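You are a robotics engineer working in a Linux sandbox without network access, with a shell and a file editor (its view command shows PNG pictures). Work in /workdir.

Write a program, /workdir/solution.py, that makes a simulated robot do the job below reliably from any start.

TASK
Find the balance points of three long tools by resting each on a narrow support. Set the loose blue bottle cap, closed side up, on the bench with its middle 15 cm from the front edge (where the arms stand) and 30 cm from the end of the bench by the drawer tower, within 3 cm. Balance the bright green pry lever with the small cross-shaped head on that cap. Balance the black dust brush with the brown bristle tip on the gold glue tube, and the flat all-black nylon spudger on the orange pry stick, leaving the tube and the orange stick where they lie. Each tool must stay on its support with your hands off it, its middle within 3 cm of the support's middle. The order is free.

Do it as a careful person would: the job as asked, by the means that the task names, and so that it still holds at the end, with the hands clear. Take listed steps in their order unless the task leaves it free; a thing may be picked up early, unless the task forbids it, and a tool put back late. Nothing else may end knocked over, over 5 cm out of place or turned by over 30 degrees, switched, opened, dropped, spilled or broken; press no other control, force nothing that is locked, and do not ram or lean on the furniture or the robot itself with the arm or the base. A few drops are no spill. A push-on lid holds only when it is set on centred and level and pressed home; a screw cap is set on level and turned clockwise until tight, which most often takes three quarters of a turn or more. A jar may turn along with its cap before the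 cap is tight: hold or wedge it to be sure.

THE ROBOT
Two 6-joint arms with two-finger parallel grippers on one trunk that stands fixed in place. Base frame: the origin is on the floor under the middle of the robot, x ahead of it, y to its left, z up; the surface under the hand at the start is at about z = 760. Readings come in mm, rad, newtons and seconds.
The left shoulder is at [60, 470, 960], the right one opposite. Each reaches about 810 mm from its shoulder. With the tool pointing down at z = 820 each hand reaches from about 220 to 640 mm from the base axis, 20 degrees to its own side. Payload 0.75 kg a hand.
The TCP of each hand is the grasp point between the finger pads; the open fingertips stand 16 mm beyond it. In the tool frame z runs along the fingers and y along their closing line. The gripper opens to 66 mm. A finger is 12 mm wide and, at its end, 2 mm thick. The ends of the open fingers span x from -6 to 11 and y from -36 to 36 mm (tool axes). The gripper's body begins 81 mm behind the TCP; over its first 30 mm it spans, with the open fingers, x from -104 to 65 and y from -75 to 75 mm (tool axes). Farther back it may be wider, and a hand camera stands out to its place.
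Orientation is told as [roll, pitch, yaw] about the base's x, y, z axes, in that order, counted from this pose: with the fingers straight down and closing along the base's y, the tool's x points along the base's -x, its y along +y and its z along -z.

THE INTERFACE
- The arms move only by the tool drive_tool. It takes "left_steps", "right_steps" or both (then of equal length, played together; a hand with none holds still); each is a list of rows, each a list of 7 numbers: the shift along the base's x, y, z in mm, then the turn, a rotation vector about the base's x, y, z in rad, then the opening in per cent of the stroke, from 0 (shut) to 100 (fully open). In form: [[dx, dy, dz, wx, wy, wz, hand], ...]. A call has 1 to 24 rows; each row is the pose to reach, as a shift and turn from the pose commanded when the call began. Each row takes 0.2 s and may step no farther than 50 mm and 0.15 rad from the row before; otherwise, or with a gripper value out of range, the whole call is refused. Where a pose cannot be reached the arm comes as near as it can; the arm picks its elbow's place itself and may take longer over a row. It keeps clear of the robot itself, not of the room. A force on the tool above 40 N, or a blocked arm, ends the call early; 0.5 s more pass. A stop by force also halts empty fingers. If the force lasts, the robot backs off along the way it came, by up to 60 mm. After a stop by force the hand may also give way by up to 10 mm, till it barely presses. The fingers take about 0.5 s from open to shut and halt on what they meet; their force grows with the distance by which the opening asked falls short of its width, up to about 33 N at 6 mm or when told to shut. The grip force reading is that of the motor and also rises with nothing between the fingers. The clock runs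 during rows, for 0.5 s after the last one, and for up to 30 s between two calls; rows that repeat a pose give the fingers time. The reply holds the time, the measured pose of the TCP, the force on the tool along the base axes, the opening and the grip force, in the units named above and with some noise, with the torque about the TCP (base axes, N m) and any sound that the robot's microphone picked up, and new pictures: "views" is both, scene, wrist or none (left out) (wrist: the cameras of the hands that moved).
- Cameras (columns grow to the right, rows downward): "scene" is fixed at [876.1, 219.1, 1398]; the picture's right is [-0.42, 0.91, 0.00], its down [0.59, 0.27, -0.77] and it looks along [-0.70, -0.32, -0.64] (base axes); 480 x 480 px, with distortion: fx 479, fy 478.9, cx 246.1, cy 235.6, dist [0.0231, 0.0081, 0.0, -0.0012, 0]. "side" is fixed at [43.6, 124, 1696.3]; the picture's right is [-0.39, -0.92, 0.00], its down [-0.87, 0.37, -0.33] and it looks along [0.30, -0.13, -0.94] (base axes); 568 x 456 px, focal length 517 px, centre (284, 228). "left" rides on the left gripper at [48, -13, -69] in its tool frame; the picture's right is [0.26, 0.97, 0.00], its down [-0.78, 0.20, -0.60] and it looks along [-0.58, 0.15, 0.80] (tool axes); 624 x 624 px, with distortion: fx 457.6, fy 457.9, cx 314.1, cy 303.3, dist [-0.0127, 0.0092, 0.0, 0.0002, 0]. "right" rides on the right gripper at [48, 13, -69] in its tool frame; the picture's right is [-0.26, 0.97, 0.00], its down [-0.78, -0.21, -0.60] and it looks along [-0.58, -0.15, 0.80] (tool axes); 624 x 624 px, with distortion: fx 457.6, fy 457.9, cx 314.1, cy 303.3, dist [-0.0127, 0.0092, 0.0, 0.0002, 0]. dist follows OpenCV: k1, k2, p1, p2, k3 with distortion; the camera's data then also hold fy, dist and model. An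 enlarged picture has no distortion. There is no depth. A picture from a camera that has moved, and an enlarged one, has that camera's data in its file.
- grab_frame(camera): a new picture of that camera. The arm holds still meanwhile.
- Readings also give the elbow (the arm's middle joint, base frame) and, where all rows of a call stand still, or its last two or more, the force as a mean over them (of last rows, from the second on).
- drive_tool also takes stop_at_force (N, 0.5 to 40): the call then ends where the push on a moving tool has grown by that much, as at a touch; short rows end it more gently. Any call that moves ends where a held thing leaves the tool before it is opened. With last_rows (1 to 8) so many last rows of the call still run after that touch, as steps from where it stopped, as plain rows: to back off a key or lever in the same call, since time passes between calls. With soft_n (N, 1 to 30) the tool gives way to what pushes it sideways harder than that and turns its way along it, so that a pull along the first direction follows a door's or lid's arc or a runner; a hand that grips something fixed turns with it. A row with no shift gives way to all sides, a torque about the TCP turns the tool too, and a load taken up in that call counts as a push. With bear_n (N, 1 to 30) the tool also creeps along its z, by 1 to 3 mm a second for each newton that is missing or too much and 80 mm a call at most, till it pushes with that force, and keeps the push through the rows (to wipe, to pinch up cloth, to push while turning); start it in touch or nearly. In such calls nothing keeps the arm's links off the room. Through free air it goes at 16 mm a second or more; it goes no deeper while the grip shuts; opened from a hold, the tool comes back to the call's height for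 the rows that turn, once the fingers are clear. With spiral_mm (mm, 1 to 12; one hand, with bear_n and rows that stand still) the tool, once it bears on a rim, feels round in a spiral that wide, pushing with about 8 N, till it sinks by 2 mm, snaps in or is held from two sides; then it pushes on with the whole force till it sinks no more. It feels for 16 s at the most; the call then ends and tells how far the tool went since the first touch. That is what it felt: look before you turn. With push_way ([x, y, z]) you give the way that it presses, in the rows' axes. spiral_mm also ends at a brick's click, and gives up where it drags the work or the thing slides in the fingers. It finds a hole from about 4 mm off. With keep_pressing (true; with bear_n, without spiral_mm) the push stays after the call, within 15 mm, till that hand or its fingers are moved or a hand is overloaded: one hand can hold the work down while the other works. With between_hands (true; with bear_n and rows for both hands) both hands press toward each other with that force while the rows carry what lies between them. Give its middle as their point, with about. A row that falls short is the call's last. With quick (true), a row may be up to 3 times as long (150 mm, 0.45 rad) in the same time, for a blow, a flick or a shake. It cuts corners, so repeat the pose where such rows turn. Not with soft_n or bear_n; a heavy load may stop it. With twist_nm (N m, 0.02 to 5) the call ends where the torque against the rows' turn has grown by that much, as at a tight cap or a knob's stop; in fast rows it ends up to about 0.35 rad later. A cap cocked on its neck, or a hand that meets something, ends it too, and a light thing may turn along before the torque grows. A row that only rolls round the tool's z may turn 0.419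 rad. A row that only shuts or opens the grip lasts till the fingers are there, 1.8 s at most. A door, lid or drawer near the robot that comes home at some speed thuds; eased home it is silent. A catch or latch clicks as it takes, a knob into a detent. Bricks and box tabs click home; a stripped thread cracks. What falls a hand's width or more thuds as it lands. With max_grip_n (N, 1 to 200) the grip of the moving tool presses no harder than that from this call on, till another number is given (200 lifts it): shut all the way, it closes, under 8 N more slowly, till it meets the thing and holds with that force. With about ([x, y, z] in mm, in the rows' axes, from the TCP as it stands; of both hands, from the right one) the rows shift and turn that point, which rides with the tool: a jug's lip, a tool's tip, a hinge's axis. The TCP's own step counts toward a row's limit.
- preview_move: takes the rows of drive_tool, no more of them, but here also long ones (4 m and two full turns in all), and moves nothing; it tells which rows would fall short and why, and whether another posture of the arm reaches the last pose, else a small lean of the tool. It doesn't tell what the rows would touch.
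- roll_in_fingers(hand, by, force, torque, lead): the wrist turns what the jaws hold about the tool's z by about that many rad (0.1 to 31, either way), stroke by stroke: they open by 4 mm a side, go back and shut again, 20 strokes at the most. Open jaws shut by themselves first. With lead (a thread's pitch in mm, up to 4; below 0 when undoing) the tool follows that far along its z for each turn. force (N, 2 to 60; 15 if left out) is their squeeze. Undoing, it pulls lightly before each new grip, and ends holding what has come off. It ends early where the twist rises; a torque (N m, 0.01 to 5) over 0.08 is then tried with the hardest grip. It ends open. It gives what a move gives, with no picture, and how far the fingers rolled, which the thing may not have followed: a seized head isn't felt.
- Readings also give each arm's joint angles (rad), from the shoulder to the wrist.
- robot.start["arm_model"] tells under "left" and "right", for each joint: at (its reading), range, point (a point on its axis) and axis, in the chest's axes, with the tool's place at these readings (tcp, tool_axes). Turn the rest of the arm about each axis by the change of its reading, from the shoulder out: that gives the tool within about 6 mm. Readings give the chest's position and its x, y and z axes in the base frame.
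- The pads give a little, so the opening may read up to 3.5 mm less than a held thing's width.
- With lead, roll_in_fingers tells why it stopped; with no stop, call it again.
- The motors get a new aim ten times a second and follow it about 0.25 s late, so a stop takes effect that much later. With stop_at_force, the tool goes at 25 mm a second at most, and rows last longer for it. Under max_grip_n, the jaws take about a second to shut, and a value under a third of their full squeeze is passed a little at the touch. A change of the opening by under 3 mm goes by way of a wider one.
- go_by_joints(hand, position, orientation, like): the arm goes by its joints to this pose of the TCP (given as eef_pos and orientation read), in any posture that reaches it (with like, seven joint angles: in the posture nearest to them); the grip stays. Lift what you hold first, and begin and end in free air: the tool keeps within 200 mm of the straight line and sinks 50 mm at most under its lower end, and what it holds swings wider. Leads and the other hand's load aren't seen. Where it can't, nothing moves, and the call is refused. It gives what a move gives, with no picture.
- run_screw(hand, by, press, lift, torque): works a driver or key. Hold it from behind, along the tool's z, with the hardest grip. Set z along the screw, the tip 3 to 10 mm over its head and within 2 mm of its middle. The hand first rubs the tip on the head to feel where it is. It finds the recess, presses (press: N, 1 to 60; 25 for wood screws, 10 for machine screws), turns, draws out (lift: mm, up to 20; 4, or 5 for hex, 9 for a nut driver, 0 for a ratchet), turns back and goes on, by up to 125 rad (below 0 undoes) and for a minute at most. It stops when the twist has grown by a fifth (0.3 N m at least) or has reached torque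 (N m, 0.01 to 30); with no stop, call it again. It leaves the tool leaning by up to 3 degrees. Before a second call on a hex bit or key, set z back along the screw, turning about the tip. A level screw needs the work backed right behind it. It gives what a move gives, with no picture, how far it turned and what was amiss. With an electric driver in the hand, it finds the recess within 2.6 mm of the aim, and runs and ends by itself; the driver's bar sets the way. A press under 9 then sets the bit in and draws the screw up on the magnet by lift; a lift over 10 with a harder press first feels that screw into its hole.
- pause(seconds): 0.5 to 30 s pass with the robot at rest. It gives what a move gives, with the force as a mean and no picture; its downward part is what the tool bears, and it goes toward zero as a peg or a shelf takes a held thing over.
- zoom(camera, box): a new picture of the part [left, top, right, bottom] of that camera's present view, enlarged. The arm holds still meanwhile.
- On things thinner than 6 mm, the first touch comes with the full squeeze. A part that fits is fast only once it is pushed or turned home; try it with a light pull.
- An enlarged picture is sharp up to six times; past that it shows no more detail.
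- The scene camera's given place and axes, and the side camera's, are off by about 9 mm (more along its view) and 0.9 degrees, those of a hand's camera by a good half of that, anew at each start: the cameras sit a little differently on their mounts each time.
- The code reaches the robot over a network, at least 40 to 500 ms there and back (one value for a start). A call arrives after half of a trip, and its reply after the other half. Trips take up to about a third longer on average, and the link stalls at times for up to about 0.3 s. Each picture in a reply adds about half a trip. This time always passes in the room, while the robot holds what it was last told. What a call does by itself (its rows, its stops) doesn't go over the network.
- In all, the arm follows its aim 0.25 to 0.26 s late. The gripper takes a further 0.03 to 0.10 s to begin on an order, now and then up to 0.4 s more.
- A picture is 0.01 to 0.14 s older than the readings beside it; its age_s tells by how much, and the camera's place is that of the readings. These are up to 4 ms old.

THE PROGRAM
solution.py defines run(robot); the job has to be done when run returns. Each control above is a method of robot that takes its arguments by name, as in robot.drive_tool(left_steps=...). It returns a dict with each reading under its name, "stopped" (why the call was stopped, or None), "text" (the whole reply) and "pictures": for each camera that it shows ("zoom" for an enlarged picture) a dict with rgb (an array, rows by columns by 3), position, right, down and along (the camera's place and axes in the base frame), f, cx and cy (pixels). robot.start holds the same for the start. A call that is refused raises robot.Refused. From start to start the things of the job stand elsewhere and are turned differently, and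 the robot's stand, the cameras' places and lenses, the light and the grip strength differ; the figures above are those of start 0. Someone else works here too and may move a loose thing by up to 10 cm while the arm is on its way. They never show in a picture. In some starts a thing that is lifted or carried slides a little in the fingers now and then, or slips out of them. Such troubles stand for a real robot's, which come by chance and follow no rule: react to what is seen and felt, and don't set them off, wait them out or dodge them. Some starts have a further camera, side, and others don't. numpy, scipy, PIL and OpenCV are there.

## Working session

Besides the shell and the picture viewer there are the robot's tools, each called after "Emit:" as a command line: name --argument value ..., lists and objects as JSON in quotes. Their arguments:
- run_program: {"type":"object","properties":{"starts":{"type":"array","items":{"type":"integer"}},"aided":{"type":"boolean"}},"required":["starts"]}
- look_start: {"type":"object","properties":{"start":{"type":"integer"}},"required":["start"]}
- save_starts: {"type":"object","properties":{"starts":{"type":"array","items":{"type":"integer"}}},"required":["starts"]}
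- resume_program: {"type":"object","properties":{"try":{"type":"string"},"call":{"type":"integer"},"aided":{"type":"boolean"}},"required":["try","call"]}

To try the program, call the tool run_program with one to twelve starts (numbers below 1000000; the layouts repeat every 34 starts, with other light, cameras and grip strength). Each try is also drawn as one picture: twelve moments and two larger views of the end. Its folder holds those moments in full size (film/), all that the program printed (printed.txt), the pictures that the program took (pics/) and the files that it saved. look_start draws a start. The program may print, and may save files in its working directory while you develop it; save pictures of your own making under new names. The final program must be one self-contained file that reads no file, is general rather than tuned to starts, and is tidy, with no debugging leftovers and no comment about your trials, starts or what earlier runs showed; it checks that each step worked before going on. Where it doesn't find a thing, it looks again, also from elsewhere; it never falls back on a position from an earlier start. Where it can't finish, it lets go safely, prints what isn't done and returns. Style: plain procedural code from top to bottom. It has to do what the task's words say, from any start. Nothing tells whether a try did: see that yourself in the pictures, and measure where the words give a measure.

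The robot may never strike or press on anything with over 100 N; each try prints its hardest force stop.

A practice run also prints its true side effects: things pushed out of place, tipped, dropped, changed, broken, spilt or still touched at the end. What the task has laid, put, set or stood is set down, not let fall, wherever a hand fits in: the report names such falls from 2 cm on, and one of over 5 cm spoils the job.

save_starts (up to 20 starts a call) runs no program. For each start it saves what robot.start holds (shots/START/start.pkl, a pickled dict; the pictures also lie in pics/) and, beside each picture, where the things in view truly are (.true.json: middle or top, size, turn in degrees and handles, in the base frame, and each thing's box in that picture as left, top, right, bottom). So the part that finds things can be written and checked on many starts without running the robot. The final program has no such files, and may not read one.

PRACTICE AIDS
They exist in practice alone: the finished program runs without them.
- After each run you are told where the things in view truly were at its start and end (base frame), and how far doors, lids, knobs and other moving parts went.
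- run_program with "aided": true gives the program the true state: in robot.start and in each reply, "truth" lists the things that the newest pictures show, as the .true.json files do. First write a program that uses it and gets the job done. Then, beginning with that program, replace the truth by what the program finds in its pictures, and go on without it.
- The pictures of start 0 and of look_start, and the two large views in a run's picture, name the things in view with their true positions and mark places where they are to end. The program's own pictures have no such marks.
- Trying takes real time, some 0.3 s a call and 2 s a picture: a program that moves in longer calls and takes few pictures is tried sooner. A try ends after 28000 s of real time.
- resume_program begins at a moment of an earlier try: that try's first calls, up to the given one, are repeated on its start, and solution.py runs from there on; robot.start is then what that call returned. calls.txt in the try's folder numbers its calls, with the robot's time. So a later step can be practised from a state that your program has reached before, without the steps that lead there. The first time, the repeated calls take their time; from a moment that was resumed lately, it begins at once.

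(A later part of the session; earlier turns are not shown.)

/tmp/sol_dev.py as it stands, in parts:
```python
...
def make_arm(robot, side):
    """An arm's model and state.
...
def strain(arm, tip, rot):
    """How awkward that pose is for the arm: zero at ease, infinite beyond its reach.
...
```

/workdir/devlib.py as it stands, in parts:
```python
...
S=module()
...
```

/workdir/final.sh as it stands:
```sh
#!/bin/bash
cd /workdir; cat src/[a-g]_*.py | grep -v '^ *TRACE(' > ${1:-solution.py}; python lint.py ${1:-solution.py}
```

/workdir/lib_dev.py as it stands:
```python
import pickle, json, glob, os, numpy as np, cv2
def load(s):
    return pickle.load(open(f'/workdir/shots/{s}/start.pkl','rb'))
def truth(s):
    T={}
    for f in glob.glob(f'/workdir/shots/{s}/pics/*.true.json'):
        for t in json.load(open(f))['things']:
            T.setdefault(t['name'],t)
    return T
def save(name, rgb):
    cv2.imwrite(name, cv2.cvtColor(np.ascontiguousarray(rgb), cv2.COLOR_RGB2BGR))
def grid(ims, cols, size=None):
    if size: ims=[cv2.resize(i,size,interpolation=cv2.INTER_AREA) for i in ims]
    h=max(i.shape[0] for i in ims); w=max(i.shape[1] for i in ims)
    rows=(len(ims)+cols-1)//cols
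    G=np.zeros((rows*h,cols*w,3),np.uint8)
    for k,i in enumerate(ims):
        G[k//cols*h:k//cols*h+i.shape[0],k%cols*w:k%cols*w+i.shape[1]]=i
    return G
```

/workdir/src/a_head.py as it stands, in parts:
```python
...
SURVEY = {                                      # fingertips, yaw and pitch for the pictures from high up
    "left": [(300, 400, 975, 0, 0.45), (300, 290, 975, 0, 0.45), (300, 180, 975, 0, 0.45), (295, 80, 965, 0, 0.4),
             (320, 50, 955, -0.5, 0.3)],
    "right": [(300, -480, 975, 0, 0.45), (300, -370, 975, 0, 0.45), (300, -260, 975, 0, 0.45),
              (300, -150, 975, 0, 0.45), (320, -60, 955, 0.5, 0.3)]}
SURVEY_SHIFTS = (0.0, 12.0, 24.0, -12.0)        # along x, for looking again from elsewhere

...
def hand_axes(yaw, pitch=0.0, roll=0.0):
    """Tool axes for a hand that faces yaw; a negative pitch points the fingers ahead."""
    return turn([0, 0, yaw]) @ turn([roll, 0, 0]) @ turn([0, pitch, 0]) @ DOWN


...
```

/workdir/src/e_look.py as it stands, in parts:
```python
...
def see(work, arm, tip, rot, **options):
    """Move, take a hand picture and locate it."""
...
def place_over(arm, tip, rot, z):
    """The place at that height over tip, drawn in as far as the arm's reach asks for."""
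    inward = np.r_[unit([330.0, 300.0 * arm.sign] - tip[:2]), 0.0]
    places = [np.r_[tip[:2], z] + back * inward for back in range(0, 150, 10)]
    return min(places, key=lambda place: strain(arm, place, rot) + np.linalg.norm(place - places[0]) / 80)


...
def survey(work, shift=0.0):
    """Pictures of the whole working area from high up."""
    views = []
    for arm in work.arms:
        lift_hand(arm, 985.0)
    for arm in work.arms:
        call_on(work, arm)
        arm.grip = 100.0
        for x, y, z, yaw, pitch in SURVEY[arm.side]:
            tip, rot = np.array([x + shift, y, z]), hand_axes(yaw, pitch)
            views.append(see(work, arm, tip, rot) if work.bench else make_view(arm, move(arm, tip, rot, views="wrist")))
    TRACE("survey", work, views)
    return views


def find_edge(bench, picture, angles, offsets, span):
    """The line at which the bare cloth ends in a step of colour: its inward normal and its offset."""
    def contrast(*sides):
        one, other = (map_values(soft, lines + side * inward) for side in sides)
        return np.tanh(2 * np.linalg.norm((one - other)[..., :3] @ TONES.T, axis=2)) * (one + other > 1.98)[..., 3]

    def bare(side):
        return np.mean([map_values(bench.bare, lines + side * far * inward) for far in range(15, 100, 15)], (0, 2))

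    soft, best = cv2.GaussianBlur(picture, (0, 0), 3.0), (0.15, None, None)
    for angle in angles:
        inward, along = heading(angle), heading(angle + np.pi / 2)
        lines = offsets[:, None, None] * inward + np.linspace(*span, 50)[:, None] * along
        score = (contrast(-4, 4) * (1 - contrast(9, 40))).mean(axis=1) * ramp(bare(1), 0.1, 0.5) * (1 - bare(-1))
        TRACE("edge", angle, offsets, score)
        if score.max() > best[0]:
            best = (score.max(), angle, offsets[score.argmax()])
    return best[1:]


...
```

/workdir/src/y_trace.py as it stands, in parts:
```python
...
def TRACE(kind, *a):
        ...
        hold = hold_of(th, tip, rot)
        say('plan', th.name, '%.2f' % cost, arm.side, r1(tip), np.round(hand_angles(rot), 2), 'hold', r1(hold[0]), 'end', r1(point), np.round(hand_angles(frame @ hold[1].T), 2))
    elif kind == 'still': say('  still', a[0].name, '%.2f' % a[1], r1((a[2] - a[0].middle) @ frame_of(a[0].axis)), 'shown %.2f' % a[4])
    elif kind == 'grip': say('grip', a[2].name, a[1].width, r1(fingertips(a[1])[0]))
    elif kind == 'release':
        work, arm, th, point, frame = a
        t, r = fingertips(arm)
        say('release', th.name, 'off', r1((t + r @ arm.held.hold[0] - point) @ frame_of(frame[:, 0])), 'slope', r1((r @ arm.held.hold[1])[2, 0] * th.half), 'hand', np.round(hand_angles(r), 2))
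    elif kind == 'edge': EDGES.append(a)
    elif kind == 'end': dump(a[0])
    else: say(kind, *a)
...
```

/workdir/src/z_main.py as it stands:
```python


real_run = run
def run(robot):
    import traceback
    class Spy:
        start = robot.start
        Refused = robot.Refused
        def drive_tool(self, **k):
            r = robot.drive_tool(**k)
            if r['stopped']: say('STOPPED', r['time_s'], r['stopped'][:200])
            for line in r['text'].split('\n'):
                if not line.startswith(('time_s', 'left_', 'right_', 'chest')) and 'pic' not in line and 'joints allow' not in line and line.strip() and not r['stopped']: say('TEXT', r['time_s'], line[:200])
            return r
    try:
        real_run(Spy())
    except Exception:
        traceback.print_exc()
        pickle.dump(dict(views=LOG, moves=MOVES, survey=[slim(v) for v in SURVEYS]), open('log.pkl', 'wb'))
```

```bash
cd /workdir; python - <<'E'
p='src/e_look.py'; s=open(p).read()
s=s.replace("3.0), (0.15, None, None)","3.0), (0.25, None, None)")
s=s.replace('''    """Pictures of the whole working area from high up."""''','''    """Pictures of the whole working area from high up; a shift takes them from farther ahead and farther apart."""''')
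s=s.replace("np.array([x + shift, y, z]), hand_axes","np.array([x + shift, y * (1 + shift / 150), z]), hand_axes")
open(p,'w').write(s)
p='src/a_head.py'; s=open(p).read()
s=s.replace("# along x, for looking again from elsewhere","# for looking again from elsewhere")
open(p,'w').write(s)
E
python - <<'E'
from devlib import *
import types
for s in (0,6,30):
    rb=types.SimpleNamespace(start=load(s))
    for side in ('left','right'):
        a=S.make_arm(rb,side)
        print(s,side,[round(max(S.strain(a,np.array([x+sh,y*(1+sh/150),z]),S.hand_axes(yaw,p)) for x,y,z,yaw,p in S.SURVEY[side]),2) for sh in (-12,0,12,24,30)])
E
sed -n 79,271p src/d_things.py
```

```text
0 left [np.float64(0.67), inf, inf, inf, inf]
0 right [np.float64(0.43), np.float64(0.52), np.float64(0.62), inf, inf]
6 left [np.float64(0.66), inf, inf, inf, inf]
6 right [np.float64(0.43), np.float64(0.52), np.float64(0.62), inf, inf]
30 left [np.float64(0.67), inf, inf, inf, inf]
30 right [np.float64(0.44), np.float64(0.52), np.float64(0.62), inf, inf]
def frame_of(axis):
    """A thing's axes as columns: along it, to its left and up.  Takes one axis or many."""
    left = np.cross(UP, axis)
    left /= np.linalg.norm(left, axis=-1, keepdims=True)
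    return np.stack([axis, left, np.cross(axis, left)], axis=-1)


def half_width(thing, along):
    return np.interp(along, thing.shape[:, 0], thing.shape[:, 1])


def spine(thing, middle, axis, count=2):
    return middle + np.outer(np.linspace(-thing.half, thing.half, count), axis)


def laid_flat(thing):
    """The thing's middle and axis, brought down on the bench."""
    return np.r_[thing.middle[:2], BENCH_Z + thing.rest], unit(thing.axis * [1, 1, 0])


def box_of(thing):
    corners = np.array(list(product((-1, 1), repeat=3))) * [thing.half, thing.wide, thing.rest]
    return thing.middle + corners @ frame_of(thing.axis).T


def gaps(points, thing):
    """Roughly how far the points are from the thing."""
    along, across, up = ((points - thing.middle) @ frame_of(thing.axis)).T
    top = np.interp(along, thing.shape[:, 0], thing.shape[:, 3]) - thing.rest
    return np.max([np.abs(along) - thing.half, np.abs(across) - half_width(thing, along), up - top], axis=0)


# ---------------------------------------------------------------- finding things by their stripes

def ramp(value, zero, one):
    return np.clip((value - zero) / (one - zero), 0, 1)


def likeness(colour, inside, beside, contrast):
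    """How well a stripe shows that colour and stands out from what lies on both sides of it."""
    red, light, blue = inside[..., 0] - inside[..., 1], inside[..., 1], inside[..., 2] - inside[..., 1]
    above = [light - side[..., 1] for side in beside]
    neutral = ramp(np.abs(red - blue), 0.35, 0.18) * ramp(np.abs(red + blue), 0.35, 0.2)
    if colour == "green":
        shows = ramp(-np.maximum(red, blue), 0.25, 0.5)
    elif colour == "blue":
        shows = ramp(blue - red, 0.25, 0.5) * ramp(light, 4.2, 4.7)
    elif colour == "navy":
        shows = ramp(blue - red, 0.0, 0.25) * ramp(light, 5.1, 4.8)
    elif colour == "orange":
        shows = ramp(red, 0.12, 0.25) * ramp(red, 1.0, 0.8) * ramp(red + blue, -0.1, 0.05) * ramp(light, 4.2, 4.6)
    elif colour == "brown":
        shows = ramp(red - blue, 0.15, 0.45) * ramp(red, 0.0, 0.1)
    elif colour == "white":
        shows = neutral * ramp(np.minimum(*above), 0.05, 0.3)
    elif colour == "black":
        shows = neutral * ramp(np.maximum(*above), 0.9, 0.4) * ramp(light, 4.9, 4.5)
    else:
        shows = neutral * ramp(light, 5.45, 5.25)
    return shows * np.tanh(contrast / (0.25 if colour in ("grey", "black") else 0.6))


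def top_picture(views, corner, shape, z, known):
    """The views joined into one picture from above, a pixel to the millimetre.

    A fourth channel tells where it has data; the known things are left out of that.
    """
    picture, best = np.zeros((*shape, 3), np.float32), np.zeros(shape, np.float32)
    for view in sorted(views, key=lambda view: view.pos[1]):
        flat = from_above(view, cv2.GaussianBlur(view.log, (0, 0), 0.6), corner, 1.0, shape, z)
        cosine = steepness(view, corner, 1.0, shape, z)
        shared = (cosine > 0.7) & (best > 0.7)
        if shared.any():
            flat += np.median((picture - flat)[shared].mean(axis=1))
        better = cosine > np.maximum(best, 0.45)
        picture[better], best[better] = flat[better], cosine[better]
    for thing in known:
        ends = on_bench(views[0], project(views[0], spine(thing, thing.middle, thing.axis)), z)
        cv2.line(best, *(tuple(int(round(v)) for v in (end[:2] - corner)[::-1]) for end in ends), 0, 3)
    return np.dstack([picture, (best > 0).astype(np.float32)])


def match_stripes(thing, picture, corner, z):
    """The best matches of the thing's stripes in a picture from above, as (score, middle, axis)."""
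    def difference(one, other):
        return np.sqrt(cv2.transform(cv2.transform(one - other, TONES) ** 2, np.ones((1, 3))))

    size = np.array(picture.shape[:2])
    found = []
    count = int(np.clip(thing.half * 0.9, 12, 80))
    for angle in np.arange(count) * np.pi / count:
        along, across = heading(angle)[:2], heading(angle + np.pi / 2)[:2]
        rows, columns = int(np.abs(along) @ size / 4) + 1, int(np.abs(across) @ size)
        first = corner + (size - 1) / 2 - (4 * rows - 1) / 2 * along - (columns - 1) / 2 * across
        turned = cv2.warpAffine(picture, np.c_[across, along, first - corner][::-1].copy(), (columns, 4 * rows),
                                flags=cv2.INTER_LINEAR | cv2.WARP_INVERSE_MAP)
        turned = cv2.resize(turned, (columns, rows), interpolation=cv2.INTER_AREA)
        colours, known = turned[..., :3].copy(), turned[..., 3] > 0.99
        scores, stripes = np.zeros((2, rows, columns), np.float32), {}
        for start, end, width, colour, weight in thing.parts:
            if (width, colour) not in stripes:
                core, gap = int(0.65 * width), int(round(1.15 * width + 1.2))
                beside = [np.roll(colours, side * gap, axis=1) for side in (-1, 1)]
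                contrast = np.minimum(difference(beside[0], np.roll(colours, -core, axis=1)),
                                      difference(beside[1], np.roll(colours, core, axis=1)))
                stripe = likeness(colour, cv2.blur(colours, (2 * core + 1, 1)), beside, contrast)
                stripe *= known & np.roll(known, gap, axis=1) & np.roll(known, -gap, axis=1)
                stripes[width, colour] = cv2.blur(cv2.dilate(stripe, np.ones((1, 3))), (3, 1))
            mean = cv2.blur(stripes[width, colour], (1, 2 * int((end - start) / 8) + 1), borderType=cv2.BORDER_CONSTANT)
            shift = int(round((start + end) / 8))
            scores += weight * np.array([np.roll(mean, -shift, axis=0), np.roll(mean, shift, axis=0)])
        for _ in range(6):
            back, row, column = np.unravel_index(scores.argmax(), scores.shape)
            found.append((scores[back, row, column], np.r_[first + (4 * row + 1.5) * along + column * across, z],
                          heading(angle + back * np.pi)))
            scores[:, max(row - 8, 0):row + 9, max(column - 12, 0):column + 13] = -1
    matches = []
    for match in sorted(found, key=lambda match: -match[0]):
        apart = [np.abs((match[1] - middle) @ frame_of(axis))[:2] > (thing.half + 10, thing.wide + 9)
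                 for _, middle, axis in matches]
        if match[0] > 0.25 and all(offsets.any() for offsets in apart):
            matches.append(match)
    return matches[:12]


# ---------------------------------------------------------------- measuring things by their outline

def silhouette(thing, middle, axis, view):
    """The points that make the thing's outline in this view, and their outward normals, in its own axes."""
    s, t, normal_s, normal_t, bottom, top, radius = thing.outline.T
    normals = np.c_[normal_s, normal_t, 0 * s]
    rays = np.c_[s, t, (bottom + top) / 2] - (view.pos - middle) @ frame_of(axis)
    outward = np.cross(rays, np.cross(UP, normals))
    outward *= (np.sign((outward * normals).sum(axis=1)) / np.linalg.norm(outward, axis=1))[:, None]
    heights = np.where(outward[:, 2] > 0, top - radius, bottom + radius)
    return np.c_[s, t, heights] + radius[:, None] * (outward - normals), outward


def outline_marks(thing, middles, axes, views, blur):
    """For many like poses at once, how clearly each point of the outline lies on an edge (nan if hidden)."""
    frames, central, marks = frame_of(axes), len(axes) // 2, []
    for view in views:
        points, outward = silhouette(thing, middles[central], axes[central], view)
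        places = project(view, middles[:, None] + points @ frames.transpose(0, 2, 1))
        steps = project(view, middles[central] + (points + blur * outward) @ frames[central].T) - places[central]
        image = cv2.GaussianBlur(view.log, (0, 0), max(0.6, 0.5 * np.median(np.linalg.norm(steps, axis=1))))
        change = (sample(image, places + steps) - sample(image, places - steps)) @ TONES.T
        lighter = thing.white | (thing.section == "top") & (outward[:, 2] < -0.1)
        change[..., 0] = np.where(lighter, np.minimum(change[..., 0], 0), change[..., 0])
        rise = np.linalg.norm(change, axis=2)
        hidden = sample(view.free, places) == 0
        weights = (1 + thing.white) / np.mean(1 + thing.white)
        marks.append(np.where(hidden.mean(axis=0) > 0.5, np.nan, ~hidden * weights * rise / (rise + 0.3)))
    return np.concatenate(marks, axis=1)


def clearness(thing, middle, axis, views):
    """How much better the outline lies on edges than it would a little to either side."""
    sideways = np.outer([-2.5, 0, 2.5], frame_of(axis)[:, 1])
    marks = outline_marks(thing, middle + sideways, np.array([axis] * 3), views, 0.5)
    if np.isfinite(marks[1]).sum() < 8:
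        return 0.0
    return np.nanmean(marks[1] - np.minimum(marks[0], marks[2]))


def fit_outline(thing, middle, axis, views, across, along):
    """Shift the model's ends sideways, and all of it lengthwise, by so many mm at most onto the edges."""
    def best_of(middles, axes, blur):
        axes = axes / np.linalg.norm(axes, axis=1)[:, None]
        best = np.nansum(outline_marks(thing, middles, axes, views, blur), axis=1).argmax()
        return middles[best], axes[best]

    for step, blur in ((0.6, 0.7), (0.4, 0.5), (0.12, 0.45)):
        left = frame_of(axis)[:, 1]
        shifts = step * np.arange(-int(across / step), int(across / step) + 1)
        back, front = (grid.reshape(-1, 1) for grid in np.meshgrid(shifts, shifts))
        sideways, swing = (back + front) / 2, (front - back) / (2 * thing.half)
        middle, axis = best_of(middle + sideways * left, axis + swing * left, blur)
        shifts = step * np.arange(-int(along / step), int(along / step) + 1)[:, None]
        middle, axis = best_of(middle + shifts * axis, axis + 0 * shifts, blur)
        across, along = min(across, 3 * step), min(along, 5 * step)
    return middle, axis


def fit_in_space(thing, middle, axis, views):
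    """A long thing's place, height and slope from two views on either side of it."""
    middle, axis = fit_outline(thing, middle, axis, views[:1], 4, 8)
    ends = spine(thing, middle, axis)
    other = spine(thing, *fit_outline(thing, middle, axis, views[1:], 12, 6))
    normal = np.cross(other[0] - views[1].pos, other[1] - views[1].pos)
    rays = ends - views[0].pos
    ends = views[0].pos + rays * ((views[1].pos - views[0].pos) @ normal / (rays @ normal))[:, None]
    return fit_outline(thing, ends.mean(axis=0), unit(ends[1] - ends[0]), views, 0.5, 6)
```

```bash
cd /workdir; python - <<'E'
from devlib import *
import types
rb=types.SimpleNamespace(start=load(0))
for side in ('left','right'):
    a=S.make_arm(rb,side); shoulder,elbow,wrist=a.points[[1,2,4]]
    for sh in (-12,0,12,24,30):
        out=[]
        for x,y,z,yaw,p in S.SURVEY[side]:
            tip=np.array([x+sh,y*(1+sh/150),z]); rot=S.hand_axes(yaw,p)
            w=tip+rot@(a.tool.T@(wrist-a.tcp)-S.TIP)
            out.append(round(np.linalg.norm(elbow-shoulder)+np.linalg.norm(wrist-elbow)-np.linalg.norm(w-shoulder)))
        print(side,sh,out)
E
python - <<'E'
import pickle,glob,numpy as np
F=[]
for f in sorted(glob.glob('/workdir/runs/02[67]_*/log.pkl')):
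    M=pickle.load(open(f,'rb'))['moves']
    F.append(max((np.linalg.norm(m['force']),round(m['q'][2],2),m['side'],m['view']) for m in M))
print([(round(a),b,c[0],d) for a,b,c,d in F])
E
```

```text
left -12 [209, 172, 116, 65, 23]
left 0 [206, 173, 117, 62, 20]
left 12 [200, 172, 117, 60, 16]
left 24 [191, 170, 116, 57, 13]
left 30 [186, 169, 115, 55, 11]
right -12 [221, 201, 158, 98, 30]
right 0 [212, 199, 159, 98, 28]
right 12 [199, 195, 159, 98, 25]
right 24 [182, 189, 158, 96, 21]
right 30 [173, 185, 157, 96, 19]
[(26, np.float64(0.8), 'r', 0), (30, np.float64(0.63), 'l', 0), (31, np.float64(0.92), 'l', 28), (31, np.float64(0.8), 'r', 0), (32, np.float64(0.6), 'r', 0), (30, np.float64(0.73), 'r', 53), (29, np.float64(0.7), 'l', 0), (28, np.float64(0.57), 'l', 0), (30, np.float64(0.81), 'r', 4), (27, np.float64(0.82), 'r', 0), (30, np.float64(0.86), 'l', 13), (28, np.float64(0.92), 'r', 6), (34, np.float64(0.69), 'l', 0), (25, np.float64(0.89), 'r', 4), (30, np.float64(0.7), 'l', 0), (32, np.float64(0.71), 'l', 0)]
```

```bash
cd /workdir; python - <<'E'
p='src/e_look.py'; s=open(p).read()
old=s[s.index("            tip, rot = np.array([x + shift"):s.index("            views.append(see(work, arm, tip, rot) if")]
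new="""            rot = hand_axes(yaw, pitch)
            tip = place_over(arm, np.array([x + shift, y * (1 + shift / 150)]), rot, z)
"""
open(p,'w').write(s.replace(old,new))
E
python - <<'E'
from devlib import *
import types
rb=types.SimpleNamespace(start=load(0))
for side in ('left','right'):
    a=S.make_arm(rb,side)
    for sh in (0,24): print(side,sh,[S.place_over(a,np.array([x+sh,y*(1+sh/150)]),S.hand_axes(yaw,p),z)[:2].round().tolist() for x,y,z,yaw,p in S.SURVEY[side]])
E
sed -i "s/    elif kind == 'edge': EDGES.append(a)/    elif kind == 'edge': EDGES.append(a)/" src/y_trace.py; ./final.sh /tmp/final.py; ./mk.sh z_main.py
```

```text
left 0 [[300.0, 400.0], [300.0, 290.0], [300.0, 180.0], [295.0, 80.0], [321.0, 80.0]]
left 24 [[324.0, 464.0], [324.0, 336.0], [324.0, 209.0], [319.0, 93.0], [342.0, 98.0]]
right 0 [[300.0, -480.0], [300.0, -370.0], [300.0, -260.0], [300.0, -150.0], [321.0, -80.0]]
right 24 [[324.0, -557.0], [324.0, -429.0], [324.0, -302.0], [324.0, -174.0], [342.0, -100.0]]
unused globals {'run'}
unused attrs set()
long [] lines 1407
```

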